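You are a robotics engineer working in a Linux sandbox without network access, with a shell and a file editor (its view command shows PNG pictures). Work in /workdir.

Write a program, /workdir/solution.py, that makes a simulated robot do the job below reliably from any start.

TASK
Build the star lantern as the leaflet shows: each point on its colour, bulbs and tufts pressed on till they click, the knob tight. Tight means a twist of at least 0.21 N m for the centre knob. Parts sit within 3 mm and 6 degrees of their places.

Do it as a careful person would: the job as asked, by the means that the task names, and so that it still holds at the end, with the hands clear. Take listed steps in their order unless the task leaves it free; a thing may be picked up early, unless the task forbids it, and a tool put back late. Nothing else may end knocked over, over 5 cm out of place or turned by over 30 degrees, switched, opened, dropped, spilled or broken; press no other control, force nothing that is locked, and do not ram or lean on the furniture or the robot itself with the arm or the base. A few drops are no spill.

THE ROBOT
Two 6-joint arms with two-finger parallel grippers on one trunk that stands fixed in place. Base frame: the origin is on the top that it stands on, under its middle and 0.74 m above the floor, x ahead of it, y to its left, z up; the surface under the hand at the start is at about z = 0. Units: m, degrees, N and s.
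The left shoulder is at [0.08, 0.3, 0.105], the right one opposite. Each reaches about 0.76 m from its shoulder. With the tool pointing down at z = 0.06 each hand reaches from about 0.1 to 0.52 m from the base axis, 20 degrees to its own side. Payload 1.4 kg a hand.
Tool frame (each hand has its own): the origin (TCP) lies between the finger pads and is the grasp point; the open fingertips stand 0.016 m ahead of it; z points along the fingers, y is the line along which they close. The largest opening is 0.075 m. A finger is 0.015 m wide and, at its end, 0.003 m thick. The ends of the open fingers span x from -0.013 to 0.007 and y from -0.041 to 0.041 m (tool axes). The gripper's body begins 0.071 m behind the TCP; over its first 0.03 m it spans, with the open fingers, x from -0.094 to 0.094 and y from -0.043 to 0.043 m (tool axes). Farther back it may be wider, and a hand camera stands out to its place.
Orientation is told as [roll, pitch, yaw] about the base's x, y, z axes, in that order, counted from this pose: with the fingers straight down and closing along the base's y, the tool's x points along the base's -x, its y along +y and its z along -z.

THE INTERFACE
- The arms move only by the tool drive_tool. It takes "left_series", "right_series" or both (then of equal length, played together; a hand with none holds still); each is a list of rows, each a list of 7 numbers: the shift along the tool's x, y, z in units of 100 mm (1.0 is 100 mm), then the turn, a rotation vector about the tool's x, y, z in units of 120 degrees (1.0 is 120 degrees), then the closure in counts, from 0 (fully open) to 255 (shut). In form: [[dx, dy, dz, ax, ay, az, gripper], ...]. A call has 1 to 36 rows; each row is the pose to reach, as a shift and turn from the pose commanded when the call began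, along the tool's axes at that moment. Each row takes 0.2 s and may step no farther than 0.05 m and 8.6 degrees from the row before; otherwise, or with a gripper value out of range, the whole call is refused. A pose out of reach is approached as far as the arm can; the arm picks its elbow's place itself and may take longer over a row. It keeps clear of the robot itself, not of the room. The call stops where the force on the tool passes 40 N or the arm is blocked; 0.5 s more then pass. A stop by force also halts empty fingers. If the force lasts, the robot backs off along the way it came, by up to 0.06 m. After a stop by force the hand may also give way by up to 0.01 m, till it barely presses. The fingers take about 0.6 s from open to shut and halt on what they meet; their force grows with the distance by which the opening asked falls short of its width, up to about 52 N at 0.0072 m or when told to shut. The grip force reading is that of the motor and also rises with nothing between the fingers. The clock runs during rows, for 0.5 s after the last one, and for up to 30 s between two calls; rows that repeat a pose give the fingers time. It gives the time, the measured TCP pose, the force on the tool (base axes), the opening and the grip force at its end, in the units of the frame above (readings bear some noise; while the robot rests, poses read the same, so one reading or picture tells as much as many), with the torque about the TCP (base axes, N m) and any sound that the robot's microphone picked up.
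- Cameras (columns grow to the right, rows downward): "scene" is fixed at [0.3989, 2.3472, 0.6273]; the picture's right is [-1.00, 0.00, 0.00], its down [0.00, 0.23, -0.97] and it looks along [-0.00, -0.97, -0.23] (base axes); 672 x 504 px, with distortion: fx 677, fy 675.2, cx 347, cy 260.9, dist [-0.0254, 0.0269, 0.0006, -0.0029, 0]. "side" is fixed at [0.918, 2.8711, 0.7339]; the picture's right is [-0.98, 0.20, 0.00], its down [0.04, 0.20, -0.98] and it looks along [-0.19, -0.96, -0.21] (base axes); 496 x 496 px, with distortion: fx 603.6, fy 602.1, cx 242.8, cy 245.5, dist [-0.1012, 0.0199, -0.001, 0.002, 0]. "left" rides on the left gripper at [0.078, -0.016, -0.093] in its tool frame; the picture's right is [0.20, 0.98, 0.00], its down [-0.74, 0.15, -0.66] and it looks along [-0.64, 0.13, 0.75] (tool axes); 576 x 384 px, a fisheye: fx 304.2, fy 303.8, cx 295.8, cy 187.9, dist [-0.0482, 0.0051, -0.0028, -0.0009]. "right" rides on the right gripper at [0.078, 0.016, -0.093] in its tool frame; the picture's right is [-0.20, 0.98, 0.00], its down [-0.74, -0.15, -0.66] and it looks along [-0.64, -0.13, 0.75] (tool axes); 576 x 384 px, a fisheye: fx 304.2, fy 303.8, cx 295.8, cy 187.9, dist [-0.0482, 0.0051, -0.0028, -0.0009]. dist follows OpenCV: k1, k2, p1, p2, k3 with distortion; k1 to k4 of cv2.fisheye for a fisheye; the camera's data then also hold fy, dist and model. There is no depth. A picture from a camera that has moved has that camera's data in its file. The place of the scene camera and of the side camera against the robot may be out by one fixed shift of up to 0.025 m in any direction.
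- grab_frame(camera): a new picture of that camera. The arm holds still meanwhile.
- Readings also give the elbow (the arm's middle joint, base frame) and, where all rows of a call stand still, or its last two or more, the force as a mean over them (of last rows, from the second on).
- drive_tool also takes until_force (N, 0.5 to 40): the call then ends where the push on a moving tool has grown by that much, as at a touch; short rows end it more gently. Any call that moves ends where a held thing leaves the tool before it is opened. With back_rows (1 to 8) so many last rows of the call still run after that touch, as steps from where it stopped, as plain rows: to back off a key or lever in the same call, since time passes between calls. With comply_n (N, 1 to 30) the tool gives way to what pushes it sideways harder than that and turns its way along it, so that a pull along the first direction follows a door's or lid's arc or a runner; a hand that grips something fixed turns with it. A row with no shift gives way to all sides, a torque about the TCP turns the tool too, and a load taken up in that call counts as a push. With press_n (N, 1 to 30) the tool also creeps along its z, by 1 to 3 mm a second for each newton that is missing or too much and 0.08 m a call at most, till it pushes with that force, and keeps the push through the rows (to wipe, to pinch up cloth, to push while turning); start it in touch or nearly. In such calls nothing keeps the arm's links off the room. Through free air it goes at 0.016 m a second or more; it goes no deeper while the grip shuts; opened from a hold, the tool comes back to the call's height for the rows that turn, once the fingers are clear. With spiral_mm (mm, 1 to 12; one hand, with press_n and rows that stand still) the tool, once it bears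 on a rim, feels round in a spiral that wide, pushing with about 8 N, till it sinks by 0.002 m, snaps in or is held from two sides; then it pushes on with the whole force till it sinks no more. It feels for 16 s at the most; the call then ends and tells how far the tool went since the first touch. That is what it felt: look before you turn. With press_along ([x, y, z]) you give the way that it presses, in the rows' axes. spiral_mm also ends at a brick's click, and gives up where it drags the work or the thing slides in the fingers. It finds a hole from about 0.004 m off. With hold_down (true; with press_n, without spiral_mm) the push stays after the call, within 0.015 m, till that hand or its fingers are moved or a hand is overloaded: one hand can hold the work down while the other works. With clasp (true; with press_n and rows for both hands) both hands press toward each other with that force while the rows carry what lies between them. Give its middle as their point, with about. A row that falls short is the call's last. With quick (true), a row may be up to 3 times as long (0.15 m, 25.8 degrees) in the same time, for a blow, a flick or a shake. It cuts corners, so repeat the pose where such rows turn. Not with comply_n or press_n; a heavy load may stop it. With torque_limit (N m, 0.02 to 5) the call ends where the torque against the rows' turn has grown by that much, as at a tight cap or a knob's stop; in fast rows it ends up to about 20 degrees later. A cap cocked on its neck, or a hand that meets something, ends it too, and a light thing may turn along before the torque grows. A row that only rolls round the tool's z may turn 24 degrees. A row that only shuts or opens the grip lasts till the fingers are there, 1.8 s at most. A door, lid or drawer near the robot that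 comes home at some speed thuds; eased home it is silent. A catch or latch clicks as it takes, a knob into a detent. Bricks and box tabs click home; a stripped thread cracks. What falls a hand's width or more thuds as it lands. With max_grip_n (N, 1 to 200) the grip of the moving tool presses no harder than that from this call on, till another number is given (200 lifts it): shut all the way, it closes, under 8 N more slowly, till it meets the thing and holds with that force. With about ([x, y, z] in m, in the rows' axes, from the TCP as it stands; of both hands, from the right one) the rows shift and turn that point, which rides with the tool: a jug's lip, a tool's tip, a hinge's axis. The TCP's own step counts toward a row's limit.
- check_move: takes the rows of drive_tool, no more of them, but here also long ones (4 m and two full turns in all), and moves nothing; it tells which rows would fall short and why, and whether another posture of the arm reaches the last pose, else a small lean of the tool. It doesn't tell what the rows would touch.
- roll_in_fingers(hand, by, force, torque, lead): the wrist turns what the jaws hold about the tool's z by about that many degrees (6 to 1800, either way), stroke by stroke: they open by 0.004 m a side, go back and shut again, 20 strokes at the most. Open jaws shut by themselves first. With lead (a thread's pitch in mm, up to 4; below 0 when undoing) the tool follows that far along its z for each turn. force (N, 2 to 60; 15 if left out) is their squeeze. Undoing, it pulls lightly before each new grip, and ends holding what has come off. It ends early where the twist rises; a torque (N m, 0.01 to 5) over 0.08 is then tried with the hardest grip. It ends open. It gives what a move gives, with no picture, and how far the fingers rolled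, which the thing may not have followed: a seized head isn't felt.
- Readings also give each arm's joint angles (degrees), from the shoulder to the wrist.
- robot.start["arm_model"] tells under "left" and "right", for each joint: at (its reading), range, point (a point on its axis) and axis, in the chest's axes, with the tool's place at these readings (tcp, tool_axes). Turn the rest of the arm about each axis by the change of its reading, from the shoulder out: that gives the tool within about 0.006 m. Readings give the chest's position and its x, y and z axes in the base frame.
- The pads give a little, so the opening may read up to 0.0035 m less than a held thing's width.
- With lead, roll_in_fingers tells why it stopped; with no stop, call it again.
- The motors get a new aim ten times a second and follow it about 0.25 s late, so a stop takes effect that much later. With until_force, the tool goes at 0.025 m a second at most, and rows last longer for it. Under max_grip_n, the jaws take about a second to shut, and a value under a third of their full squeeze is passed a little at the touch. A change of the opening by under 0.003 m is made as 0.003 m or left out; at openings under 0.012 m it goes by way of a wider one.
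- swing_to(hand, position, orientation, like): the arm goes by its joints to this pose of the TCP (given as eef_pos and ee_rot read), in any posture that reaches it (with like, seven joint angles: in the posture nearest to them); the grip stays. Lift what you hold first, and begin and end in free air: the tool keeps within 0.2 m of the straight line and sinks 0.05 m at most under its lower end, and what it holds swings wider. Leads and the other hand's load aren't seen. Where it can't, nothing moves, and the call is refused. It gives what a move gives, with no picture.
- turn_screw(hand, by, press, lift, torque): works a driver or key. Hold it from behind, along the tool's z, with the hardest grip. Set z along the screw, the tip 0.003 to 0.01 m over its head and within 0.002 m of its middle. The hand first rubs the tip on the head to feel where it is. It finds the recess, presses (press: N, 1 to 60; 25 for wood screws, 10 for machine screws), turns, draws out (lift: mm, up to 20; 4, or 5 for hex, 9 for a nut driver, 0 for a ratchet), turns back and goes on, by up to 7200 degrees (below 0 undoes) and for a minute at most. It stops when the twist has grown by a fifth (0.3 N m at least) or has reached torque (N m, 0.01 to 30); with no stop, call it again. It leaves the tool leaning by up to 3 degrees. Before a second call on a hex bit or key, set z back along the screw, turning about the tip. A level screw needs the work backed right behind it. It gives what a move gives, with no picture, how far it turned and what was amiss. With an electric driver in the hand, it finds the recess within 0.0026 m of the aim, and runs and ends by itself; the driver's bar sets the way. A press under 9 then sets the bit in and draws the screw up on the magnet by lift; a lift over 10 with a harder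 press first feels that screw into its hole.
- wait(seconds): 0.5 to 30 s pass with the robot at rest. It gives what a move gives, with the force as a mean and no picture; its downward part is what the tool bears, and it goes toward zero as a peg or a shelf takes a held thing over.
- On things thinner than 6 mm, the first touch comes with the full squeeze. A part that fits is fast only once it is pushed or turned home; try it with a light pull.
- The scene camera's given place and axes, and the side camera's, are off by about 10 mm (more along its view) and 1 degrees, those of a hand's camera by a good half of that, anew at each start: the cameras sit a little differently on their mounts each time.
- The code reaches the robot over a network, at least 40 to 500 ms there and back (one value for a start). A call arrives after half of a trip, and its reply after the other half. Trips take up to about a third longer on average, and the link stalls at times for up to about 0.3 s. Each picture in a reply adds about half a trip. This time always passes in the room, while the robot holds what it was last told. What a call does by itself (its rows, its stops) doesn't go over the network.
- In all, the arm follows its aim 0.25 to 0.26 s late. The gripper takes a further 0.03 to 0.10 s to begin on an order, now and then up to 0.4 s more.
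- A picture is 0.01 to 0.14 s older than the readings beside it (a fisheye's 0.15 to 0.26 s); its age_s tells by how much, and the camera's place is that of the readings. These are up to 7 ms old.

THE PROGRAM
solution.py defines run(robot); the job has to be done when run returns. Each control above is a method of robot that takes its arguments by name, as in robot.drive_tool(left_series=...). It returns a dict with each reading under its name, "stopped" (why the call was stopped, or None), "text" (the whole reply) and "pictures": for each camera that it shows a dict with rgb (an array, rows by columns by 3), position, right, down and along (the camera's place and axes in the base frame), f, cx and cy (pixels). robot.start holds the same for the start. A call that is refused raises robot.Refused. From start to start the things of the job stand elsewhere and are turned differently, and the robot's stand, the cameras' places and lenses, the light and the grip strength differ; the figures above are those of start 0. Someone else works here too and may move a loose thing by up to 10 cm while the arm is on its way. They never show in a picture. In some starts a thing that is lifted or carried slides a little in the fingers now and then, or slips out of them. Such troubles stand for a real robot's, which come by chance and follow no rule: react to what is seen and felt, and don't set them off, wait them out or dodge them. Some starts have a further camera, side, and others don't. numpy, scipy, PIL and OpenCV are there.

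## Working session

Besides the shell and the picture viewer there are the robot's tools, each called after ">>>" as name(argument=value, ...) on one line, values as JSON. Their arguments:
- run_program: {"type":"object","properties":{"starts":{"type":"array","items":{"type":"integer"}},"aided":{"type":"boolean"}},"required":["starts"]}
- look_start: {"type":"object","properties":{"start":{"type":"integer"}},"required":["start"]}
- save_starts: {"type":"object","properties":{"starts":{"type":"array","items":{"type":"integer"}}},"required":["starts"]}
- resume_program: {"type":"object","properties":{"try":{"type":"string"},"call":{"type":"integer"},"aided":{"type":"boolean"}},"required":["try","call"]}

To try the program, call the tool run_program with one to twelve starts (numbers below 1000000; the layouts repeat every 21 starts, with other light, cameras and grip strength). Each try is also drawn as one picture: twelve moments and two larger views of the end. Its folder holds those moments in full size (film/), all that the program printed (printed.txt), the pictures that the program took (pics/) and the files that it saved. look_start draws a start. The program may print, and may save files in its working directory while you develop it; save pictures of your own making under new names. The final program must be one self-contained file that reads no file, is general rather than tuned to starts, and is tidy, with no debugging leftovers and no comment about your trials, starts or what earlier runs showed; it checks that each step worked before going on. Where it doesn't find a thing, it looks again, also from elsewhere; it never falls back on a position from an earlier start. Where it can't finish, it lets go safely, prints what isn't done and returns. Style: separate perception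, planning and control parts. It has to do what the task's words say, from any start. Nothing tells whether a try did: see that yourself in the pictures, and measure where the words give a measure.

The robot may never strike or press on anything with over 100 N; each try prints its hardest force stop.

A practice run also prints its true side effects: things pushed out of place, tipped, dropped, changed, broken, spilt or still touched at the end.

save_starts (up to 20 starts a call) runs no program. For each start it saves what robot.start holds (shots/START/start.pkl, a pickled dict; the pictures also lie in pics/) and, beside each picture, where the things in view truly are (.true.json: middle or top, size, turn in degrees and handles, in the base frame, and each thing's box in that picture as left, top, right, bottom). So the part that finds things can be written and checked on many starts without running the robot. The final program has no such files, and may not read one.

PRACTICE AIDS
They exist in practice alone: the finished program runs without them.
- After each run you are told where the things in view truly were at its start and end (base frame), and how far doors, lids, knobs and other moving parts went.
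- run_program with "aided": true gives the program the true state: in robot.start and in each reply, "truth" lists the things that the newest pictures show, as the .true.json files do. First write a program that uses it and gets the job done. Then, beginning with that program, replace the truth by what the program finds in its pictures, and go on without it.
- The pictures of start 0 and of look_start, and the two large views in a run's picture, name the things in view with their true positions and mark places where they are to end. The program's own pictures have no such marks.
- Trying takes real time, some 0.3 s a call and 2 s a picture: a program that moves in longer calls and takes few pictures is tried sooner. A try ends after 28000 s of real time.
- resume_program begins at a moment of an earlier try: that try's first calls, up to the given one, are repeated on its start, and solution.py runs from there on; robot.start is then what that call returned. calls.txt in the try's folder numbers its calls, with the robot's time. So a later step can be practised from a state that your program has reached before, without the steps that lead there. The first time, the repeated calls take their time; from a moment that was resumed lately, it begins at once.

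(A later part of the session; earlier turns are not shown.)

View /workdir/runs/058_start316/film.png

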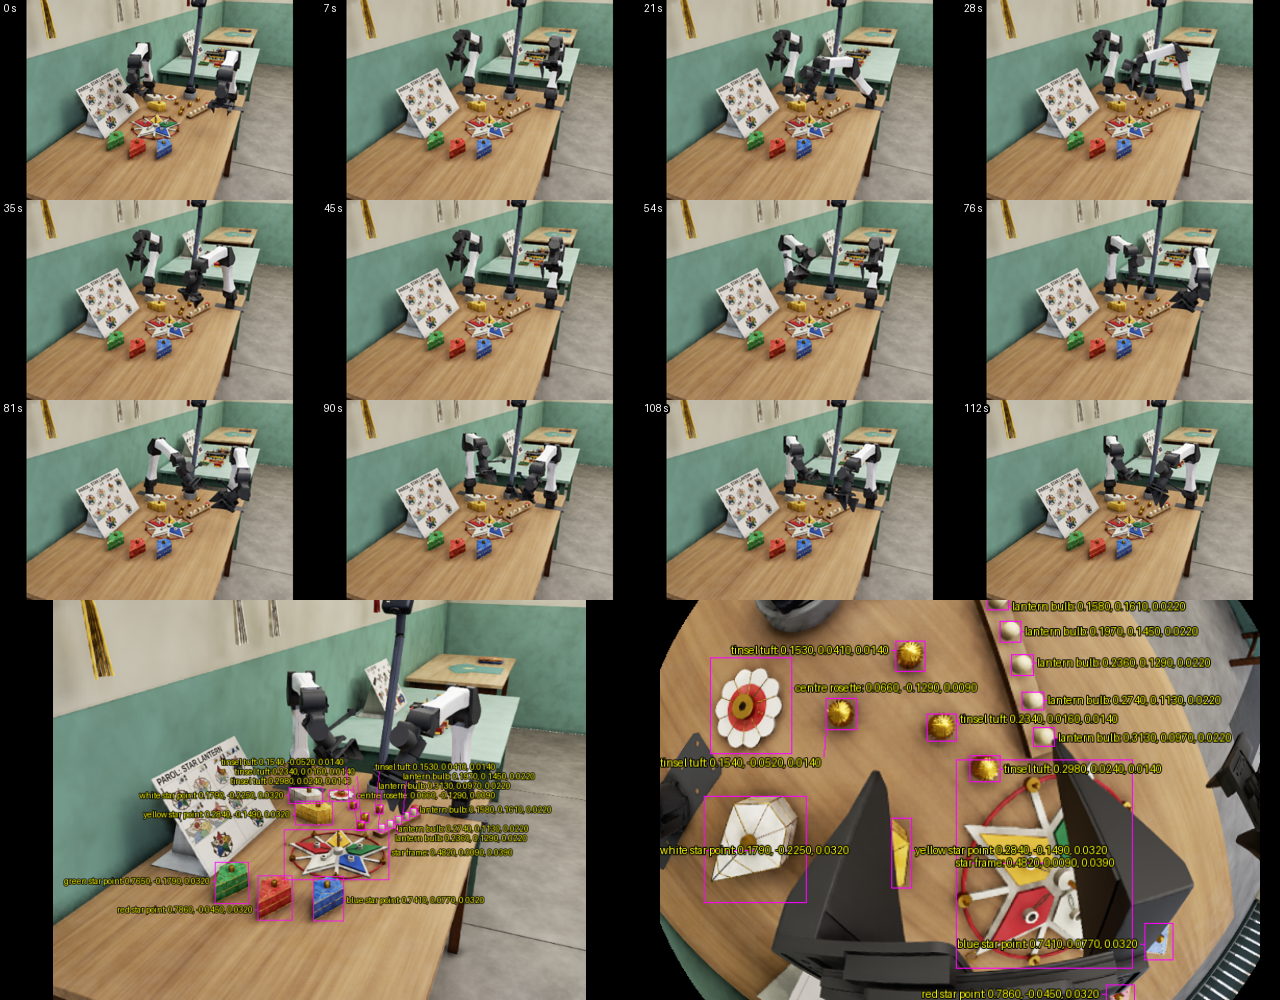

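```bash
cd /workdir && cat parts/40_world.py
```

```text
# =============================================================================
# Perception: fitting models to pictures
# =============================================================================

class Fit:
    """A shape's pose in one picture, refined from a guess by its edges.

    start is the guess in the camera's axes, spread the covariance of its twist,
    and covered tells for points in the camera's axes whether something hides them.
    """

    def __init__(self, picture, shape, start, spread, covered, blur):
        self.picture, self.shape, self.start, self.covered = picture, shape, start, covered
        self.spread = spread + blur
        doubt, results = self.doubt(), []
        for approach in (self.as_guessed, self.by_outline, self.by_colour):
            self.twist, self.info, self.pull = np.zeros(6), np.zeros((6, 6)), np.zeros(6)
            self.count = self.match = 0
            approach(doubt)
            for reach in (2.5, 2.0):
                self.refine(reach)
            self.tint = agreement(picture, shape, self.pose, covered)
            strain = self.twist @ np.linalg.solve(self.spread, self.twist)
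            results.append((self.good + self.match - 0.004 * strain, dict(vars(self))))
            if self.good and self.match > 0.82:
                break
        vars(self).update(max(results, key=lambda result: result[0])[1])
        soften = np.linalg.inv(np.eye(6) + self.info @ blur)
        self.info, self.pull = soften @ self.info, soften @ self.pull

    @property
    def pose(self):
        return nudged(self.start, self.twist)

    @property
    def good(self):
        sharp = self.count >= 25 and self.match > 0.75
        return (self.count >= np.clip(150 * self.shape.radius, 10, 24) and self.match > self.shape.crispness
                and self.tint > (0.18 if sharp else 0.55))

    def slopes(self, points, pulls):
        return np.c_[pulls, np.cross(points - self.start[:3, 3], pulls)]

    def doubt(self):
        """How many pixels the guess may be off."""
        points = apply(self.start, self.shape.corners[::max(len(self.shape.corners) // 24, 1)])
        points = points[self.picture.inside(self.picture.project(points), -30)]
        worst = 0.0
        for direction in np.eye(3)[:2] if len(points) else ():
            slopes = self.slopes(points, image_edges(self.picture, points, np.tile(direction, (len(points), 1)))[2])
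            worst = max(worst, np.einsum("ni,ij,nj->n", slopes, self.spread, slopes).mean())
        return np.clip(3 * np.sqrt(worst), 3, 60)

    def as_guessed(self, doubt):
        self.refine(min(doubt, 4))

    def by_outline(self, doubt):
        self.slide(doubt, with_edges=True)
        for reach in (7, 5, 3.5):
            self.refine(min(doubt, reach))

    def by_colour(self, doubt):
        reach = min(doubt, 8 if self.slide(doubt, with_edges=False) else 45)
        while reach > 2.5:
            self.refine(reach, by_colour=True)
            reach *= 0.65

    def slide(self, reach, with_edges):
        """Shifts the guess across the picture to where its colours, and its edges too, agree best."""
        picture = self.picture
        points, colours = visible_spots(picture, self.shape, self.start, self.covered)
        if len(points) < 4:
            return False
        shifts = np.stack(np.meshgrid(*[np.linspace(-reach, reach, 2 * int(reach / 2) + 1)] * 2), -1).reshape(-1, 2)
        pixels = picture.project(points) + shifts[:, None]
        score = sum(picture.sample(picture.colours[c], pixels[:, colours == c]).sum(1) for c in np.unique(colours)) / len(points)
        rim, directions, _ = self.visible_edges()
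        if with_edges and len(rim):
            stride = len(rim) // 150 + 1
            pixels, normals, _ = image_edges(picture, rim[::stride], directions[::stride])
            pixels = pixels + shifts[:, None]
            change = picture.sample(picture.image, pixels + 1.5 * normals) - picture.sample(picture.image, pixels - 1.5 * normals)
            score += np.minimum(np.linalg.norm(change, axis=-1) / 45, 1).mean(1)
        weights = np.exp(40 * score - 40 * score.max() - 2 * (shifts ** 2).sum(1) / reach ** 2)
        best = np.linalg.norm(shifts - shifts[weights.argmax()], axis=1) < 6
        shift = np.average(shifts[best], axis=0, weights=weights[best])
        middle = np.tile(points.mean(0), (2, 1))
        _, normals, pulls = image_edges(picture, middle, np.eye(3)[:2])
        slopes = self.slopes(middle, pulls)
        self.twist = self.spread @ slopes.T @ np.linalg.solve(slopes @ self.spread @ slopes.T + np.eye(2), normals @ shift)
        return True

    def visible_edges(self):
        """Points and directions in the camera's axes, and inner colours, of the edges that should show."""
        now = self.pose
        eye = inverse(now)[:3, 3]
        points, directions, inner = self.shape.edges(eye)
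        keep = self.picture.inside(self.picture.project(apply(now, points)))
        keep[keep] = ~hidden(points[keep], eye, self.shape.faces)
        keep[keep] = ~self.covered(apply(now, points[keep]))
        return apply(now, points[keep]), directions[keep] @ now[:3, :3].T, inner[keep]

    def refine(self, reach, by_colour=False):
        points, directions, inner = self.visible_edges()
        keep = (inner >= 0) | (not by_colour)
        if keep.sum() < 6:
            return
        picture, points = self.picture, points[keep]
        pixels, normals, pulls = image_edges(picture, points, directions[keep])
        offsets, strength = picture.find_edges(pixels, normals, reach, inner[keep] if by_colour else None)
        slopes = self.slopes(points, pulls)
        offsets += slopes @ self.twist
        density = min(1, self.shape.spacing * picture.focal[0] / np.linalg.norm(points, axis=1).mean() / 4)
        for _ in range(5):
            miss = offsets - slopes @ self.twist
            weights = density * strength / (1 + (4 * miss / reach) ** 2) * min(1, 2.5 / reach)
            self.info, self.pull = slopes.T @ (slopes * weights[:, None]), slopes.T @ (weights * offsets)
            self.twist = np.linalg.solve(np.eye(6) + self.spread @ self.info, self.spread @ self.pull)
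        self.count, self.match = len(miss), np.mean((np.abs(miss) < 1.2) & (strength > 0.2))
        self.pixels = pixels  # dev


def visible_spots(picture, shape, place, covered):
    """The shape's colour spots that should show, in the camera's axes, and their colours."""
    points = np.vstack([np.zeros((0, 3))] + [p for p, _ in shape.spots])
    colours = np.array([COLOURS.index(c) for p, c in shape.spots for _ in p], int)
    eye = inverse(place)[:3, 3]
    keep = picture.inside(picture.project(apply(place, points)))
    keep[keep] = ~hidden(points[keep] + 2 * MM * unit(eye - points[keep]), eye, shape.faces)
    keep[keep] = ~covered(apply(place, points[keep]))
    return apply(place, points[keep]), colours[keep]


def agreement(picture, shape, place, covered):
    """How well a shape's colours show at a place in the camera's axes; middling if few of them are in view."""
    points, colours = visible_spots(picture, shape, place, covered)
    u, v = picture.project(points).round().astype(int).T
    return (picture.colours[colours, v, u].sum() + 2 * 0.7) / (len(points) + 2)


# =============================================================================
# Perception: one estimate of the arms' errors and of where things are
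# =============================================================================

STIFFNESS = np.array([80.0, 80, 80, 10, 10, 10])
FLEX = np.array([0.03, 0.03, 0.03, 0.2, 0.2, 0.2]) * DEG
SLACK = np.array([0.26, 0.33, 0.33, 0.14, 0.16, 0.12]) * DEG
SLACK_TORQUE = np.array([0.5, 0.5, 0.5, 0.17, 0.17, 0.17])


def gravity(chain, q):
    """The torque that the arm's weight puts on each joint."""
    places, rots = chain.links(q)
    masses = [(1.24, (places[0] + places[1]) / 2), (0.85, places[1] + rots[2] @ [-0.054, 0, 0.12]),
              (0.46, places[2] + rots[3] @ [0, 0, 0.055]), (0.35, places[3] + rots[4] @ [0, 0, 0.036]),
              (0.7, places[3] + rots[5] @ [0, 0, 0.09])]
    torque = np.zeros(6)
    for link, (mass, centre) in enumerate(masses, 2):
        torque[:link] -= 9.81 * mass * chain.jacobian(q, centre)[2, :link]
    return torque


def give(torque):
    """How far each link stays behind its motor under a motor torque."""
    return FLEX * torque + SLACK * np.tanh(torque / SLACK_TORQUE)


class Calibration:
    """How an arm's true links and camera differ from what its motors read."""

    BASE, OFFSET, GIVE, WOBBLE, MOUNT = slice(0, 6), slice(6, 12), slice(12, 18), slice(18, 24), slice(24, 30)
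    SPREAD = np.r_[0.012, 0.006, 0.002, np.array([0.25, 0.2, 0.01, 0.7, 0.6, 1.0, 3.0, 2.0, 3.5]) * DEG, [0.3] * 6,
                   np.array([0.04, 0.03, 0.03, 0.05, 0.05, 0.05]) * DEG, 0.006, 0.004, 0.006, [0.45 * DEG] * 3]

    def __init__(self, chain):
        self.chain, side = chain, chain.side
        axes = np.array([[0.203 * side, 0.979, 0], [-0.7385, 0.153 * side, -0.6567], [-0.643, 0.133 * side, 0.754]])
        self.nominal = pose([0.078, -0.016 * side, -0.093], Rotation.from_matrix(axes.T).as_matrix())
        self.errors = np.zeros(30)
        self.errors[self.BASE] = 0, 0, -0.002, 0, -0.85 * DEG, 0

    @property
    def base(self):
        return nudged(pose(self.chain.base), self.errors[self.BASE]) @ pose(-self.chain.base)

    @property
    def mount(self):
        return nudged(self.nominal, self.errors[self.MOUNT])

    def lead(self, lag):
        """Link angles less motor angles, while the links give by lag."""
        return self.errors[self.OFFSET] + self.errors[self.WOBBLE] - lag * (1 + self.errors[self.GIVE])

    def tool(self, angles):
        return self.base @ self.chain.tool(angles)

    def solve(self, tool):
        return self.chain.solve(inverse(self.base) @ tool, self.errors[self.OFFSET])

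    def tool_slopes(self, motors, lag):
        """The tool's twist per unit of each error."""
        angles = motors + self.lead(lag)
        jacobian = self.chain.jacobian(angles)
        base = carry(self.chain.tool(angles)[:3, 3] - self.chain.base)
        return np.hstack([base, jacobian, -jacobian * lag, jacobian, np.zeros((6, 6))])


def carry(arm):
    """Carries a twist over to a point that lies arm away on the same body."""
    out = np.eye(6)
    out[:3, 3:] = np.cross(np.eye(3), arm).T
    return out


def both(rot):
    return np.kron(np.eye(2), rot)


class View:
    """A picture together with the state of the arm that took it."""

    def __init__(self, hand, picture, motors, lag, opening):
        self.hand, self.picture, self.motors, self.lag, self.opening = hand, picture, motors, lag, opening
        self.mask = None


class Thing:
    """A part: its pose is in the base frame, or in the tool's axes while a hand holds it; handle names its grip."""

    def __init__(self, kind, shape, colour=None):
        self.kind, self.handle, self.shape, self.colour = kind, kind, shape, colour
        self.name = f"{colour} {kind}" if colour else kind
        self.pose = self.home = self.holder = self.seat = self.slot = None
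        self.mounted = []

    @property
    def landmarks(self):
        """The large pieces by which the thing is located."""
        return [self] + [part for part in self.mounted if part.kind == "point"]


# How far a picture's fit of a kind is trusted: across and along the view per metre of distance, and in turn.
BLUR = {"frame": (0.0004, 0.001, 0.03), "point": (0.002, 0.006, 0.5), "hand": (0.001, 0.004, 0.1),
        "leaflet": (0.02, 0.05, 3.0)}
SMALL_BLUR = (0.003, 0.05, 3.0)
PLAY = np.array([0.6 * MM, 0.6 * MM, 0.4 * MM, 0.2 * DEG, 0.2 * DEG, 0.7 * DEG])


def blur_of(kind, place):
    across, depth, angle = BLUR.get(kind, SMALL_BLUR)
    at = place[:3, 3]
    blur = np.diag([across ** 2 * (at @ at)] * 3 + [(angle * DEG) ** 2] * 3)
    blur[:3, :3] += depth ** 2 * np.outer(at, at)
    return blur


class World:
    """A Kalman filter over both arms' errors and the poses of all things."""

    def __init__(self, things):
        self.things = things
        self.arms = {hand: Calibration(chain) for hand, chain in CHAINS.items()}
        self.slots = {hand: slice(30 * i, 30 * i + 30) for i, hand in enumerate(CHAINS)}
        for i, thing in enumerate(things):
            thing.slot = slice(60 + 6 * i, 66 + 6 * i)
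        self.cov = np.diag(np.r_[Calibration.SPREAD, Calibration.SPREAD, np.zeros(6 * len(things))] ** 2)
        self.last_motors = {}

    @property
    def homes(self):
        """The places at which the things were first found; the table is known to lie between them."""
        return np.array([thing.home for thing in self.things if thing.home is not None])

    def one(self, kind):
        return next(thing for thing in self.things if thing.kind == kind)

    def standing(self, but=None):
        """The things whose places are known, apart from those in a hand."""
        return [thing for thing in self.things if thing.pose is not None and not thing.holder and thing is not but]

    def put(self, thing, place, spread, holder=None):
        """Sets a thing's pose anew; spread holds the deviations of its twist."""
        thing.pose, thing.holder = place, holder
        self.cov[thing.slot] = self.cov[:, thing.slot] = 0
        for part in thing.mounted:
            self.attach(part, thing, part.seat)
        self.loosen(thing, spread)

    def put_on(self, part, thing, seat, spread):
        """Sets a part's pose anew, given in a thing's axes."""
        part.pose, part.holder = thing.pose @ seat, None
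        link = carry(part.pose[:3, 3] - thing.pose[:3, 3])
        self.cov[part.slot] = link @ self.cov[thing.slot]
        self.cov[:, part.slot] = self.cov[:, thing.slot] @ link.T
        self.loosen(part, spread)

    def attach(self, part, thing, seat):
        """Takes a part to be mounted on a thing from now on."""
        self.put_on(part, thing, seat, PLAY)
        part.seat = seat
        if part not in thing.mounted:
            thing.mounted.append(part)

    @staticmethod
    def forget(thing):
        for part in [thing] + thing.mounted:
            part.pose = part.holder = None

    def loosen(self, thing, spread):
        """Allows for a thing having moved, together with those that are mounted on it."""
        slopes = np.zeros((len(self.cov), 6))
        for part in [thing] + thing.mounted:
            slopes[part.slot] = carry(part.pose[:3, 3] - thing.pose[:3, 3]) * spread
        self.cov += slopes @ slopes.T

    def snapshot(self):
        return self.cov.copy(), [arm.errors.copy() for arm in self.arms.values()], [thing.pose for thing in self.things]

    def restore(self, snapshot):
        self.cov, errors, poses = snapshot
        for arm, values in zip(self.arms.values(), errors):
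            arm.errors = values
        for thing, place in zip(self.things, poses):
            thing.pose = place

    def tool(self, view):
        arm = self.arms[view.hand]
        return arm.tool(view.motors + arm.lead(view.lag))

    def camera(self, view):
        return self.tool(view) @ self.arms[view.hand].mount

    def relative(self, view, thing):
        """A thing's pose in the camera's axes, and its twist there per unit of the state."""
        arm, tool = self.arms[view.hand], self.tool(view)
        camera = tool @ arm.mount
        place = tool @ thing.pose if thing.holder else thing.pose
        slopes = np.zeros((6, len(self.cov)))
        own = slopes[:, self.slots[view.hand]]
        if not thing.holder:
            own -= carry(place[:3, 3] - tool[:3, 3]) @ arm.tool_slopes(view.motors, view.lag)
        own[:, arm.MOUNT] = -carry(place[:3, 3] - camera[:3, 3]) @ both(tool[:3, :3])
        if thing.slot:
            slopes[:, thing.slot] = both(tool[:3, :3]) if thing.holder else np.eye(6)
        return inverse(camera) @ place, both(camera[:3, :3].T) @ slopes

    def correct(self, slopes, info, pull):
        spread = self.cov @ slopes.T
        gain = spread @ np.linalg.inv(np.eye(6) + info @ slopes @ spread)
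        step = gain @ pull
        self.cov -= gain @ info @ spread.T
        self.cov = (self.cov + self.cov.T) / 2
        for hand, arm in self.arms.items():
            arm.errors += step[self.slots[hand]]
        for thing in self.things:
            if thing.pose is not None:
                thing.pose = nudged(thing.pose, step[thing.slot])

    def touch(self, view, part, thing, excess):
        """Takes in that a held part rests on a thing, where the estimate has it higher by excess."""
        (held, held_slopes), (place, slopes) = self.relative(view, part), self.relative(view, thing)
        up = np.r_[self.camera(view)[2, :3], 0, 0, 0] / (0.6 * MM)
        self.correct(held_slopes - carry(held[:3, 3] - place[:3, 3]) @ slopes, np.outer(up, up), -up * excess / (0.6 * MM))

    def follow(self, hand, motors):
        """Lets the short-lived part of an arm's error fade as its joints move on."""
        kept = np.exp(-np.abs(motors - self.last_motors.get(hand, motors)).max() / (12 * DEG))
        self.last_motors[hand] = motors
        index = np.arange(len(self.cov))[self.slots[hand]][Calibration.WOBBLE]
        self.arms[hand].errors[Calibration.WOBBLE] *= kept
        self.cov[index] *= kept
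        self.cov[:, index] *= kept
        self.cov[index, index] += (1 - kept ** 2) * Calibration.SPREAD[Calibration.WOBBLE] ** 2

    def hand_mask(self, view):
        """The pixels that the hand and its load fill."""
        if view.mask is not None:
            return view.mask
        mask = np.zeros(view.picture.image.shape[:2], np.uint8)
        mount = self.arms[view.hand].mount
        load = [apply(t.pose, body) for t in self.things if t.holder == view.hand for body in t.shape.bodies]
        for cloud in hand_shape(view.opening).bodies + load:
            rim = along(outline(cloud, mount[:3, 3]), 2 * MM)[0]
            cv2.fillPoly(mask, [view.picture.project(apply(inverse(mount), rim)).round().astype(np.int32)], 1)
        view.mask = cv2.dilate(mask, np.ones((7, 7), np.uint8))
        return view.mask

    def in_sight(self, view, points):
        """The pixels of points in the base frame, and whether they lie in the picture and off the hand."""
        pixels = view.picture.project((points - self.camera(view)[:3, 3]) @ self.camera(view)[:3, :3])
        return pixels, view.picture.inside(pixels) & (view.picture.sample(self.hand_mask(view), pixels) == 0)

    def cover(self, view, thing):
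        """A test for points in the camera's axes: does the hand or another thing hide them?"""
        to_camera, mount = inverse(self.camera(view)), inverse(self.arms[view.hand].mount)
        others = [(t.shape, to_camera @ t.pose) for t in self.standing(but=thing)]
        if thing.holder:
            others.append((hand_shape(view.opening), mount))

        def covered(points):
            out = np.zeros(len(points), bool)
            if not thing.holder:
                out = view.picture.sample(self.hand_mask(view), view.picture.project(points)) > 0
            rays, lengths = unit(points), np.linalg.norm(points, axis=1)
            for shape, place in others:
                at = place[:3, 3]
                near = np.linalg.norm(at - rays * np.minimum(rays @ at, lengths)[:, None], axis=1) < shape.extent
                if near.any():
                    back = inverse(place)
                    out[near] |= hidden(apply(back, points[near]), back[:3, 3], shape.faces)
            return out
        return covered

    def fit(self, view, thing):
        place, slopes = self.relative(view, thing)
        spread = slopes @ self.cov @ slopes.T
        return Fit(view.picture, thing.shape, place, spread, self.cover(view, thing), blur_of(thing.kind, place)), slopes

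    def fit_mount(self, view):
        """Finds the camera's place on the hand from the outline of the fingers."""
        for _ in range(2):
            hand = Thing("hand", hand_shape(view.opening, self.arms[view.hand].mount[1, 3]))
            hand.pose, hand.holder, hand.shape.faces = pose(), view.hand, []
            place, slopes = self.relative(view, hand)
            fit = Fit(view.picture, hand.shape, place, slopes @ self.cov @ slopes.T,
                      lambda points: np.zeros(len(points), bool), blur_of("hand", place))
            self.correct(slopes, fit.info, fit.pull)
        return fit
```

```bash
cd /workdir && cat parts/45_search.py; cd runs/058_start316 && python - <<'E'
import cv2,glob,numpy as np
I=[cv2.imread(f) for f in sorted(glob.glob('fit_*.png'))]
I+= [I[0]*0]*(10-len(I))
cv2.imwrite('/workdir/tmp/o.png',cv2.resize(np.vstack([np.hstack(I[:5]),np.hstack(I[5:10])]),None,fx=.8,fy=.8))
E
```

```text
# =============================================================================
# Perception: finding things and keeping track of them
# =============================================================================

AREA = (-0.15, 0.95), (-0.65, 0.85)
IN_BLOCK, SMALL, LARGE, LEAFLET_RANGE = 6 * MM, 0.02, 0.1, 0.33
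NEW_SPREAD = np.array([0.008, 0.008, 0.0003, 0.002, 0.002, 0.1])
FALLEN_SPREAD = np.array([5 * MM, 5 * MM, 0.5 * MM, 0.2 * DEG, 0.2 * DEG, 15 * DEG])
LEANING_SPREAD = np.array([5 * MM, 5 * MM, 4 * MM, 8 * DEG, 8 * DEG, 15 * DEG])
SLIDE_SPREAD = np.array([3 * MM, 0.2 * MM, 3 * MM, 0.5 * DEG, 5 * DEG, 3 * DEG])
HEADINGS = np.arange(0, 360, 15) * DEG
TURNS = pose(rot=turn(2, HEADINGS))


def in_block(thing):
    upright = thing.kind == "bulb" and not thing.holder and lean_of(thing.pose) < 15 * DEG
    return upright and abs(thing.pose[2, 3] - IN_BLOCK) < 3 * MM


def table_grid(step, area=AREA):
    x, y = np.meshgrid(*[np.arange(low, high, step) for low, high in area])
    return np.c_[x.ravel(), y.ravel(), np.zeros(x.size)]


def votes(world, views, spots, places):
    """How well colour spots agree with the views, for each place (-0.5 to 0.5). Of a stack of spots the palest counts."""
    total, weight = np.zeros(len(places)), np.full(len(places), 0.4)
    count = sum(len(points) for points, _ in spots)
    for view in views:
        distance = np.linalg.norm(places[:, :3, 3] - world.camera(view)[:3, 3], axis=1)
        nearness = np.minimum(0.3 / distance, 1.2) ** 2 / count
        for points, colour in spots:
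            pixels, seen = world.in_sight(view, apply(places, points.reshape(-1, 3)).reshape(len(places), len(points), -1, 3))
            shares, seen = view.picture.sample(view.picture.colours[COLOURS.index(colour)], pixels).min(2), seen.all(2)
            total += nearness * (seen * (shares - 0.5)).sum(1)
            weight += nearness * seen.sum(1)
    return total / weight


def over_cloud(points, cloud, margin):
    """Which points lie over a convex cloud, or within margin of it."""
    sides = half_spaces(cloud[:, :2])
    return (points[:, :2] @ sides[:, :2].T + sides[:, 2]).max(1) < margin


def taken(things, points, margin=0.0):
    """Which points lie over one of these things, or within margin of it."""
    out = np.zeros(len(points), bool)
    for thing in things:
        for body in [circle(0.145)] if thing.kind == "frame" else thing.shape.bodies:
            out |= over_cloud(points, apply(thing.pose, body), margin)
    return out


def on_top(things, cells):
    """The cells, lifted onto whatever of these things stands there."""
    for cloud in (apply(thing.pose, body) for thing in things for body in thing.shape.bodies):
        cells = np.maximum(cells, np.where(over_cloud(cells, cloud, 0)[:, None], [-9, -9, cloud[:, 2].max()], -9))
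    return cells


def top_spots(thing, rest):
    """The colour spots that show from above of a thing in a resting pose, and of the tops of the large parts on it."""
    eye, parts = apply(inverse(rest), 10 * UP[None])[0], [part for part in thing.mounted if part.kind in RESTING]
    spots = thing.shape.spots + [(apply(part.seat, p), c) for part in parts for p, c in part.shape.spots[:1]]
    for shape, back in [(thing.shape, pose())] + [(part.shape, inverse(part.seat)) for part in parts]:
        spots = [(p[~hidden(apply(back, p + 2 * MM * unit(eye)), apply(back, eye[None])[0], shape.faces)], c) for p, c in spots]
        spots = [(p, c) for p, c in spots if len(p) and c != "dark"]
    return [(apply(rest, p), c) for p, c in spots]


def appearance(thing, rest):
    """A thing in a resting pose: a key spot near its middle, its colour spots, and spots close by and far off that lack its colour."""
    shape, spots = thing.shape, top_spots(thing, rest)
    points, colour = min(spots, key=lambda group: np.hypot(*group[0].T[:2]).min())
    key = (circle(0.008, 0.02, 3), "white") if thing.kind == "frame" else (points[[np.hypot(*points.T[:2]).argmin()]] * UP, colour)
    corners = apply(rest, shape.corners)
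    rim, directions = along(outline(corners * [1, 1, 0], UP), shape.radius / 2.5)
    rim, height = rim + np.cross(directions, UP) * (2 * MM + grid_step(thing) / 2), corners[:, 2].max()
    wide = circle(np.hypot(*corners.T[:2]).max() + 0.4 * height, 0.3 * height, 12)
    return key, spots, (np.stack([rim, rim + UP * height], 1), colour), (wide, colour)


def candidates(world, views, thing, rest, cells):
    """The likeliest places of a thing that lies in a resting pose on one of the cells, best first."""
    shape, step = thing.shape, grid_step(thing)
    key, spots, close, wide = appearance(thing, rest)
    turning = not shape.round or abs(rest[2, 2]) < 0.5
    terms = [(1, spots + shape.halo)] + ([] if shape.radius > LARGE else [(-0.6, [close]), (-0.8 * shape.round, [wide])])

    def merit(places, stride=1):
        return sum(weight * votes(world, views, [(p[::stride], c) for p, c in group], places) for weight, group in terms if weight)

    sign, key = (-1, (circle(0.06, 0.04, 8), "wood")) if len(thing.landmarks) > 1 else (1, key)
    score = sign * votes(world, views, [key], pose(cells)) if len(cells) else np.zeros(0)
    cells, score = cells[score > 0], score[score > 0]
    if not len(cells):
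        return
    if shape.radius < LARGE:
        score -= votes(world, views, [(wide[0][::2], wide[1])], pose(cells))
    cells = cells[np.argsort(-score)[:2500 if shape.radius > LARGE else 500]]
    places = (pose(cells[:, None]) @ TURNS[:None if turning else 1]).reshape(-1, 4, 4)
    for stride in (4, 1):
        score = merit(places, stride)
        best = np.argsort(-score)[:600]
        places, score = places[best], score[best]
    nearby = np.array(list(itertools.product((-1, -0.5, 0, 0.5, 1), repeat=3))) * [step, step, 12 * DEG * turning]
    nearby, found = flat_pose(*np.unique(nearby, axis=0).T), []
    for place in places[score > 0.05 - 0.1 * bool(thing.mounted)]:
        if all(np.linalg.norm(difference(place, other) * [1, 1, 1, 0, 0, 2 * step * (not shape.round)]) > 3 * step for other in found):
            found.append(place)
            score = merit(place @ nearby)
            weights = np.exp(70 * (score - score.max()))
            middle = np.average(np.c_[nearby[:, :2, 3], yaw_of(nearby)], axis=0, weights=weights)
            yield place @ flat_pose(*middle)


def grid_step(thing):
    return np.clip(thing.shape.radius / 3.5, 3.5 * MM, 15 * MM)


def expected(world, view, thing):
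    """Whether enough of a thing should show in a view to be worth a fit."""
    place = world.relative(view, thing)[0]
    if np.linalg.norm(place[:3, 3]) > min(0.3 + 8 * thing.shape.radius, 0.8):
        return False
    points = apply(place, thing.shape.edges(inverse(place)[:3, 3])[0][::3])
    seen = view.picture.inside(view.picture.project(points))
    seen[seen] = ~world.cover(view, thing)(points[seen])
    return seen.mean() > (0.06 if thing.mounted else 0.3 if thing.shape.radius > 0.1 or thing.seat is not None else 0.55)


def track(world, view, thing):
    """Fits a thing in a view, and takes the fit in if it is good. A held part may have slid."""
    def slid():
        return np.linalg.norm(np.cross(fit.twist[:3], unit(fit.start[:3, 3]))) > 1.5 * MM or np.linalg.norm(fit.twist[3:]) > 5 * DEG

    fit, slopes = world.fit(view, thing)
    if thing.holder and (slid() or not fit.good):
        before, first = world.snapshot(), fit
        world.loosen(thing, SLIDE_SPREAD)
        fit, slopes = world.fit(view, thing)
        if not (fit.good and slid() and fit.match > max(0.7, first.match - 0.03)):
            world.restore(before)
            fit = first
        log("slide?", fit is not first, fit.twist * ([1000] * 3 + [1 / DEG] * 3))
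    log_fit(world, view, thing, fit)
    if fit.good:
        world.correct(slopes, fit.info, fit.pull)
    return fit


def confirm(world, views, thing):
    """Fits a thing in the views that should show it, the nearest first."""
    pairs = [(view, part) for view in views for part in thing.landmarks if expected(world, view, part)]
    pairs.sort(key=lambda pair: np.linalg.norm(world.relative(*pair)[0][:3, 3]))
    return [track(world, view, part) for view, part in pairs]


def buried(world, thing):
    """Whether the core of a loose part reaches into a thing that is no smaller."""
    corners = apply(thing.pose, thing.shape.corners)
    core = 0.4 * corners + 0.6 * corners.mean(0)
    others = [t for t in world.standing(but=thing) if t.kind != "block" and t.shape.radius >= thing.shape.radius]
    return thing.seat is None and any((apply(inverse(t.pose), core) @ faces[:, :3].T + faces[:, 3]).max(1).min() < -MM
                                      for t in others for faces in t.shape.faces)


def try_at(world, views, thing, place, spread):
    """Puts a thing at a place and fits it in the views; once more from there if only some of them agree."""
    before = world.snapshot()
    world.put(thing, place, spread)
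    fits = confirm(world, views, thing)
    if len({fit.good for fit in fits}) < 2:
        return fits
    place = thing.pose
    world.restore(before)
    world.put(thing, place, spread)
    return confirm(world, views, thing)


def proof(world, views, thing, place, spread):
    """By how much the views bear out a thing near a place (above 0 if they do), and the pose that they give it."""
    before = world.snapshot()
    fits = try_at(world, views, thing, place, spread)
    agreed, impossible, place = sum(fit.good for fit in fits), buried(world, thing), thing.pose
    world.restore(before)
    if impossible or not fits:
        return -1.0, place
    match = (sum(fit.match for fit in fits) + 0.275) / (len(fits) + 0.5) - 0.25 * max(0.7 - np.mean([fit.tint for fit in fits]), 0)
    doubtful = 3 * agreed <= len(fits) or agreed < min(len(views), 2) - (agreed == len(fits))
    return match - (0.5 if thing.shape.radius > LARGE and not thing.landmarks[1:] else 0.69) - 0.5 * doubtful, place


def usual_places(world, views, thing, cells, count):
    """Places at which a thing may stand on the table, a bulb in its block, or the leaflet beside the work."""
    others = [t for t in world.standing(but=thing) if t.kind != "block" and t.shape.radius >= thing.shape.radius]
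    if thing.kind == "leaflet":
        cells = cells[np.linalg.norm(cells - world.one("frame").pose[:3, 3], axis=1) < LEAFLET_RANGE]
    rest = pose(UP * IN_BLOCK * (thing.kind == "bulb"))
    for place in itertools.islice(candidates(world, views, thing, rest, cells[~taken(others, cells, 6 * MM)]), count):
        yield place @ rest


def fallen_places(world, views, thing, cells, count):
    """Places at which a thing may lie in any of its rests, on the table or on top of other things."""
    others = world.standing(but=thing)
    cells = cells[~taken([t for t in others if t.kind == "leaflet" or t.shape.radius < SMALL], cells, 4 * MM)]
    cells = on_top([t for t in others if t.kind != "leaflet"], cells)
    for seat in SEATS[thing.name] if thing.kind in RESTING else ():
        yield world.one("frame").pose @ seat
    for rest in [pose()] * (thing.kind != "bulb") + thing.shape.rests:
        spins = TURNS[::3] if thing.shape.round and abs(rest[2, 2]) < 0.99 else TURNS[:1]
        for place in itertools.islice(candidates(world, views, thing, rest, cells), count):
            yield from place @ spins @ rest


def propped(thing, place):
    """Poses in which a thing is tilted out of a resting pose toward one side or another, as by something under it."""
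    for heading in HEADINGS[::4]:
        tilted = nudged(place, 13 * DEG * np.array([0, 0, 0, np.cos(heading), np.sin(heading), 0]))
        yield shifted(tilted, -UP * np.diff(apply(np.array([place, tilted]), thing.shape.corners)[..., 2].min(1)))


def offers_for(world, views, thing, area, count, fallen):
    """Places at which a thing may be, as (merit, guess, spread, fitted pose), the best first."""
    def offer(places, spread, handicap):
        for place in places:
            merit, fitted = proof(world, views, thing, place, spread)
            offers.append((merit - handicap, place, spread, fitted))
        offers.sort(key=lambda entry: -entry[0])

    cells, offers = table_grid(grid_step(thing), area), []
    offer(usual_places(world, views, thing, cells, count + 4), NEW_SPREAD * [1, 1, 1, 1, 1, not thing.shape.round], 0)
    if fallen:
        offer(fallen_places(world, views, thing, cells, count + 2), FALLEN_SPREAD, 0.02)
        best = [entry[1] for entry in offers[:count + 7]]
        offer(best, LEANING_SPREAD, 0.07)
    if fallen and thing.kind == "point":
        offer((tilted for place in best[:4] if offers[0][0] < 0.03 for tilted in propped(thing, place)), LEANING_SPREAD, 0.07)
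        offer([entry[3] @ TURNED_OVER for entry in offers[:2]], LEANING_SPREAD, 0.07)
    return offers


def find(world, views, things, area=AREA, fallen=False):
    """Looks for things of one kind in the views, and takes those that they bear out best into the world."""
    missing = [thing for thing in things if thing.pose is None]
    offers = offers_for(world, views, missing[0], area, len(missing), fallen) if missing else []
    log_offers(offers)
    for merit, place, spread, _ in offers:
        if merit > 0 and missing:
            before = world.snapshot()
            try_at(world, views, missing[0], place, spread)
            if buried(world, missing[0]):
                world.restore(before)
            else:
                missing.pop(0)
    for thing in world.standing():
        if thing.shape.radius < SMALL and buried(world, thing):
            world.forget(thing)
    return not missing
```

View /workdir/tmp/o.png

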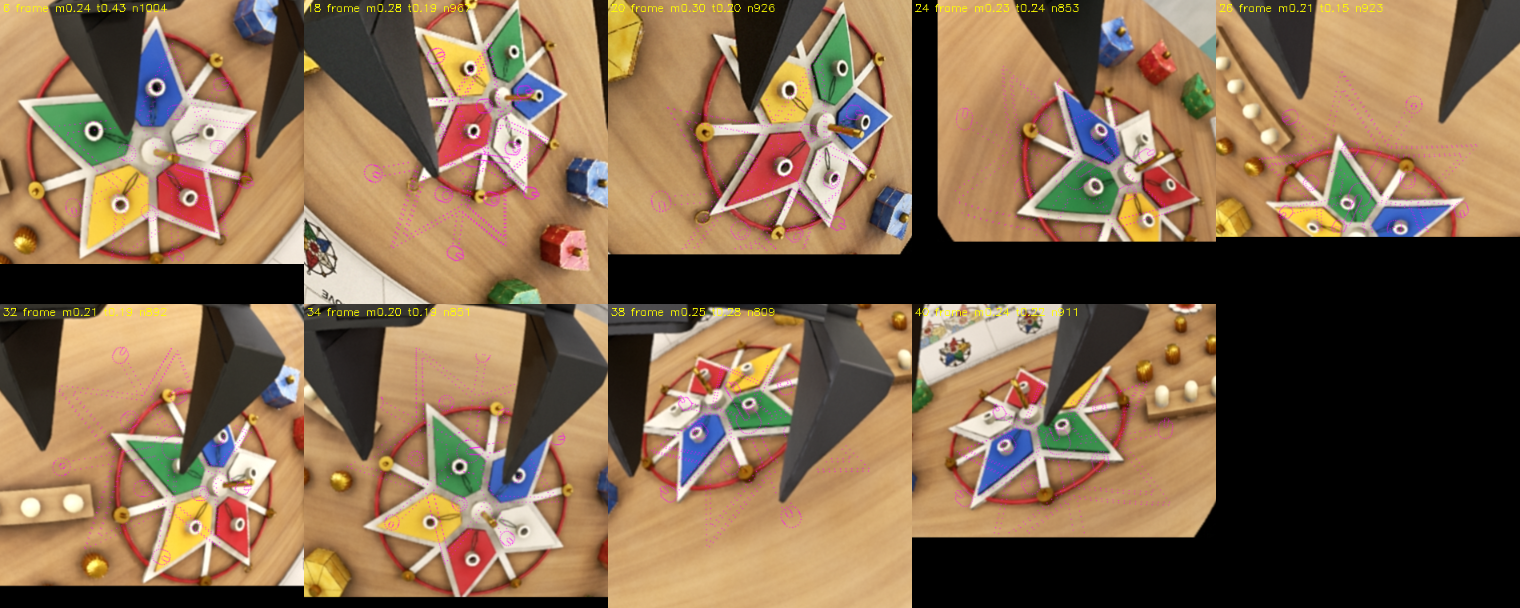

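```bash
cd /workdir && cat parts/50_room.py parts/52_views.py; grep -h "fit #.* frame" runs/05[2358]_*/log.txt | head -0; for d in runs/05[2358]_*; do echo -n "$(basename $d) "; grep -c "frame moved in survey" $d/log.txt; done | grep -v " 0$"
```

```text
# =============================================================================
# Planning: free room and routes
# =============================================================================

# Balls that fill one finger, row by row: z, first and last x, distance from the pad, radius (mm).
FINGER_ROWS = ((11.5, -6, 6, 1.5, 2.5), (6, -10, 5, 2, 3), (-1, -16, 4, 3, 3.5), (-9, -22, 3, 4, 4.5),
               (-19, -29, 1, 6, 6.5), (-31, -38, -1, 9, 9), (-45, -48, -4, 12, 11.5), (-63, -80, -5, 14, 14))
JOINT_EFFORT = np.array([2, 2, 1.5, 1, 0.7, 0.5])
SPARE = 3 * MM


def hand_balls(side, opening, coarse=False):
    """Balls (x, y, z, radius) that fill the hand, in the tool's axes."""
    balls = [(x, s * (opening / MM / 2 + y), z, r) for z, back, front, y, r in FINGER_ROWS for s in (-1, 1)
             for x in np.linspace(back, front, int((front - back) / (1.6 * r)) + 2)]
    if coarse:
        balls = [(-10, 0, -20, 55), (-50, 0, -55, 60)]
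    balls += [(x, y, -84, 24) for x in (-72, -44, -12) for y in (-24, 24)]
    balls += [(-44, 0, -125, 33), (-44, 0, -165, 35), (79, -16 * side, -94, 19), (50, -10 * side, -112, 18), (12, 0, -120, 20)]
    return np.array(balls) * MM


def load_balls(thing, held):
    """Small balls on the underside and the corners of a thing that has the pose held in the tool's axes."""
    points = apply(held, np.vstack([cover_of(thing.shape.corners), thing.shape.corners[::3]]))
    return np.c_[points, np.zeros(len(points))]


def arm_balls(chain, angles, carried):
    """Centres and radii of the balls that the tool carries, followed by those of the arm."""
    places, rots = chain.links(angles)
    motor = rots[3][..., 0] * 0.06
    arm = [places[3], places[3] + motor, places[3] - motor] + [places[1] + (places[2] - places[1]) * s for s in (1, 0.66, 0.33, 0)]
    centres = np.concatenate([apply(pose(places[4], rots[5]), carried[:, :3]), np.stack(arm, -2)], -2)
    return centres, np.r_[carried[:, 3], 0.04, 0.035, 0.035, 0.045, 0.04, 0.04, 0.05]


def whole_arm(chain, angles, opening):
    """Centres and radii of balls that roughly fill an arm from its foot to its fingers."""
    centres, radii = arm_balls(chain, angles, hand_balls(chain.side, opening, coarse=True))
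    shoulder, elbow = chain.links(angles)[0][:2]
    upper = np.vstack([np.linspace(chain.base * [1, 1, 0], shoulder, 3), np.linspace(shoulder, elbow, 6)[1:-1]])
    return np.vstack([centres, upper]), np.r_[radii, np.full(len(upper), 0.038)]


def from_segment(points, a, b):
    a, b = np.asarray(a, float)[..., None, :], np.asarray(b, float)[..., None, :]
    share = np.clip(((points - a) * (b - a)).sum(-1) / ((b - a) ** 2).sum(-1), 0, 1)
    return np.linalg.norm(points - a - share[..., None] * (b - a), axis=-1)


class Room:
    """The room that one arm has among the things, the other arm and the robot's body.

    The arm keeps above floor, and near the trunk for as long as the wall is not found.
    A grip has to leave a gap of spare to all things.
    """

    ENOUGH, NEAR = 0.035, np.array([0.39, 0.43])

    def __init__(self, world, hand, opening, other, load=None, ignore=(), floor=0.0, spare=SPARE):
        self.arm, self.other, self.floor, self.spare = world.arms[hand], other, floor, spare
        self.walled = any(thing.kind == "leaflet" and thing.pose is None for thing in world.things)
        self.carried = hand_balls(self.arm.chain.side, opening)
        self.laden, self.margin = load is not None, 0.022 if load is None else 0.017
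        if self.laden:
            self.carried = np.vstack([self.carried, load])
        self.obstacles = [(thing.shape, thing.pose) for thing in world.standing() if thing not in ignore]

    def body_gap(self, angles):
        """The distance from the robot's own body, by a rough model of it."""
        chain = self.arm.chain
        centres, radii = arm_balls(chain, angles, self.carried)
        places = chain.links(angles)[0]
        own = np.minimum(from_segment(centres, chain.base * [1, 1, 0], chain.base) - 0.045,
                         from_segment(centres, places[0], places[1]) - 0.042)
        own[..., -4:] = 1
        plates = np.linalg.norm((np.abs(centres * [1, chain.side, 1] - [0.06, 0.3, 0]) - [0.035, 0.1, 0.02]).clip(0), axis=-1)
        mast = np.minimum(from_segment(centres, (-0.007, 0, 0), (-0.007, 0, 0.055)) - 0.05,
                          from_segment(centres, (0, 0, 0.05), (-0.18, 0, 0.6)) - 0.028)
        return (np.minimum(np.minimum(own, plates), mast) - radii).min(-1)

    def gap(self, angles):
        """The distance from the table, the things and the other arm, up to ENOUGH."""
        centres, radii = arm_balls(self.arm.chain, angles, self.carried)
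        points, radii = apply(self.arm.base, centres.reshape(-1, 3)), np.tile(radii, len(centres))
        gaps = np.minimum(points[:, 2] - radii - self.floor, self.ENOUGH)
        if self.walled:
            gaps = np.minimum(gaps, (self.NEAR - np.abs(points[:, :2])).min(1) - radii)
        for shape, place in self.obstacles:
            near = np.flatnonzero(np.linalg.norm(points - place[:3, 3], axis=1) < shape.extent + radii + self.ENOUGH)
            local = apply(inverse(place), points[near])
            low = local[:, 2] < shape.height + radii[near] + self.ENOUGH
            near, local = near[low], local[low]
            for faces in shape.faces if len(near) else ():
                gaps[near] = np.minimum(gaps[near], (local @ faces[:, :3].T + faces[:, 3]).max(1) - radii[near])
        for centre, radius in zip(*self.other):
            gaps = np.minimum(gaps, np.linalg.norm(points - centre, axis=1) - radii - radius - 0.02)
        return gaps.reshape(len(centres), -1).min(1)

    def clearance(self, angles):
        return np.minimum(self.gap(angles), self.body_gap(angles))

    def any_nodes(self, start, goal, spread, rng):
        """Joint values scattered round the straight way."""
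        chain = self.arm.chain
        nodes = start + (goal - start) * rng.uniform(-0.2, 1.2, (400, 1)).clip(0, 1)
        nodes += rng.normal(0, spread, (400, 6)) * rng.uniform(0.3, 1, (400, 1)) * [0.6, 1, 1, 1, 1, 1]
        return np.clip(nodes, np.maximum(chain.low + 6 * DEG, [-9, -9, 28 * DEG, -9, -1.2, -9]),
                       np.minimum(chain.high - 6 * DEG, [9, 9, 9, 9, 1.2, 9]))

    def level_nodes(self, start, goal, rng):
        """Joint values round the straight way at which the tool leans as at the goal, and is not much higher."""
        chain = self.arm.chain
        ends, tools = chain.tool(np.array([start, goal])), chain.tool(self.any_nodes(start, goal, 0.4, rng).repeat(3, 0))
        tools[:, 2, 3] = rng.uniform(ends[:, 2, 3].min(), ends[:, 2, 3].max() + 0.06, len(tools))
        tools[:, :3, :3] = turn(2, bearing(tools[:, :3, 1]) - bearing(ends[1, :3, 1])) @ ends[1, :3, :3]
        nodes, margins = chain.solve(tools)
        return nodes[margins > 2 * DEG]

    def route(self, start, goal, rng):
        """Joint waypoints of a short free way from start to goal, or None. A load stays level if it can."""
        ends = np.array([start, goal])
        slack, ups = self.clearance(ends) - 0.002, self.arm.chain.tool(ends)[:, 2, :3]

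        def free(a, b, lean):
            steps = np.linspace(a, b, int(np.abs(a - b).max() / (2 * DEG)) + 2)
            if np.linalg.norm(self.arm.chain.tool(steps)[:, 2, :3] - ups[1], axis=1).max() > np.linalg.norm(ups[0] - ups[1]) + lean:
                return False
            relief = slack + 0.06 * np.abs(steps[:, None] - ends).max(2)
            return np.all(self.clearance(steps) > np.minimum(relief.min(1), self.margin))

        for spread, lean in [(None, 10 * DEG), (None, 20 * DEG)] * self.laden + [(0.25, np.inf), (0.5, np.inf), (0.8, np.inf)]:
            if free(start, goal, lean):
                return ends
            nodes = self.any_nodes(start, goal, spread, rng) if spread else self.level_nodes(start, goal, rng)
            nodes = np.vstack([ends, nodes[self.clearance(nodes) > self.margin + 0.005][:120]])
            way = shortest_way(nodes, partial(free, lean=lean))
            if way is not None:
                return way
        return None


def shortest_way(nodes, free):
    """The shortest chain of joint values from the first node to the second whose every step is free; or None."""
    lengths = np.linalg.norm((nodes[:, None] - nodes) * JOINT_EFFORT, axis=2) ** 1.1 + 0.1
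    proven = set()
    for _ in range(120):
        before = dijkstra(lengths, indices=1, return_predecessors=True)[1]
        way = [0]
        while way[-1] != 1 and before[way[-1]] >= 0:
            way.append(before[way[-1]])
        if way[-1] != 1:
            break
        for a, b in sorted(set(itertools.pairwise(way)) - proven):
            if not free(nodes[a], nodes[b]):
                lengths[a, b] = lengths[b, a] = 0
                break
            proven.add((a, b))
        else:
            return nodes[way]
    return None


# =============================================================================
# Planning: where to look from
# =============================================================================

def sight(world, sample, cameras, points):
    """How well each camera pose shows each point (0 to 1); sample is any view by that camera."""
    local = apply(inverse(cameras), points)
    pixels, distance = sample.picture.project(local), np.linalg.norm(local, axis=-1)
    seen = sample.picture.inside(pixels, 20) & (sample.picture.sample(world.hand_mask(sample), pixels) == 0)
    steep = (cameras[..., None, 2, 3] - points[:, 2]) / distance
    return seen * np.clip(0.28 / distance, 0, 1) ** 2 * np.clip(steep / 0.6, 0, 1)


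def lookouts(room, rng, count=2500):
    """Free joint values at which the camera looks down on the table, and its poses there."""
    arm = room.arm
    angles = rng.uniform([-100, -45, 35, 15, -50, -110], [100, 70, 140, 85, 50, 110], (count, 6)) * DEG
    tools = arm.tool(angles)
    cameras = tools @ arm.mount
    keep = np.flatnonzero((tools[:, 2, 3] > 0.07) & (cameras[:, 2, 3] < 0.42) & (cameras[:, 2, 2] < -0.35))
    keep = keep[room.clearance(angles[keep]) > 0.03]
    return angles[keep], cameras[keep]


def close_ups(world, room, sample, thing, earlier, rng, count=4000):
    """Free joint values for looking at a thing from close by, and their worth after looks from the earlier eyes."""
    corners = apply(thing.pose, thing.shape.corners)
    middle = corners.mean(0)
    tools = pose(middle + rng.uniform([-0.15, -0.15, 0.04], [0.15, 0.15, 0.18], (count, 3)),
                 tool_turn(rng.uniform(0, 2 * np.pi, count), rng.uniform(-25, 55, count) * DEG))
    angles, margins = room.arm.solve(tools)
    keep = np.flatnonzero(margins > 4 * DEG)
    cameras = tools[keep] @ room.arm.mount
    rays = cameras[:, :3, 3] - middle
    worth = sight(world, sample, cameras, corners[::3]).mean(1) ** 4 / np.linalg.norm(rays, axis=1).clip(0.12 + 1.6 * thing.shape.radius)
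    for eye in earlier:
        worth *= np.linalg.norm(unit(rays) - unit(eye - middle), axis=1)
    best = np.argsort(-worth)[:200]
    best = best[room.clearance(angles[keep[best]]) > 0.025] if len(best) else best
    return angles[keep[best]], worth[best]


def effort(start, angles):
    return 1 + 0.25 * np.linalg.norm((angles - start) * JOINT_EFFORT, axis=-1)


def lookouts_on(world, room, sample, start, thing, rng):
    """Lookouts on a thing, first those that are near and tell the most about its place and the arm's errors."""
    angles, cameras = lookouts(room, rng)
    quality = sight(world, sample, cameras, apply(thing.pose, thing.shape.corners[::7])).mean(1)
    best = np.argsort(-quality)[:40]
    doubts = []
    for q in angles[best]:
        slopes = world.relative(View(sample.hand, None, q, sample.lag, sample.opening), thing)[1] * np.repeat([1, 0.2], 3)[:, None]
        doubts.append(np.linalg.slogdet(np.eye(6) + slopes @ world.cov @ slopes.T / MM ** 2)[1])
    return angles[best[np.argsort(-np.array(doubts) * quality[best] / effort(start, angles[best]))]]
053_start256 1
055_start313 1
058_start316 3
```

```bash
cd /workdir && grep -n "tuft right\|TROUBLE\|dipped\|SHORT" runs/058_start337/log.txt | sed -n '/1065/,$p' | cut -c1-170 | head -70; grep -c SHORT runs/058_*/log.txt
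```

```text
1428:  == tuft right cost 4.00 pitch 40 [0.23 0.02]   @1065
1461:  SHORT True 4.24 19.69 [-0.12 -1.86  5.99 -3.1  -1.12 -0.88] 
1503:  dipped tuft [ 0.6  -0.53 10.45  0.2  -0.1  -0.  ]
1530:  dipped tuft [ 2.89 -3.77 10.58 -0.85 -0.87  0.  ]
1566:  dipped tuft [-2.05  0.84 10.61  0.14  0.18  0.  ]
1583:  dipped tuft [ 5.86 -4.67 10.7  -0.59 -1.34  0.  ]
1614:  dipped tuft [ 0.06  2.06  9.9   0.73 -0.28  0.  ]
1631:  dipped tuft [ 1.25 -2.32 10.11 -0.37 -0.32  0.  ]
1634:  !! TROUBLE something is in the way of the tuft @1199
1635:  SHORT False 8.04 27.69 [ 0.42  1.35 -2.63  0.91  0.72  0.93] 
1653:  dipped tuft [ 1.8  -2.1   9.94 -0.02 -0.31 -0.  ]
1696:  dipped tuft [-0.6   1.72  9.81  0.91  0.79 -0.  ]
1716:  dipped tuft [-1.24 -0.75  9.84 -0.32  0.5  -0.  ]
1724:  dipped tuft [ 3.64 -2.33 10.01  0.45  0.04  0.  ]
1744:  dipped tuft [-0.19  1.72  9.82  0.87  0.35 -0.  ]
1747:  !! TROUBLE something is in the way of the tuft @1276
1863:  SHORT True 14.88 18.26 [ 0.09 -0.88  5.47 -2.63 -0.45  0.64] 
1881:  dipped tuft [ 0.58  0.04  9.47 -0.06  0.01  0.  ]
runs/058_start316/log.txt:0
runs/058_start317/log.txt:4
runs/058_start318/log.txt:8
runs/058_start319/log.txt:8
runs/058_start320/log.txt:3
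runs/058_start325/log.txt:4
runs/058_start329/log.txt:0
runs/058_start331/log.txt:5
runs/058_start334/log.txt:8
runs/058_start337/log.txt:12
```

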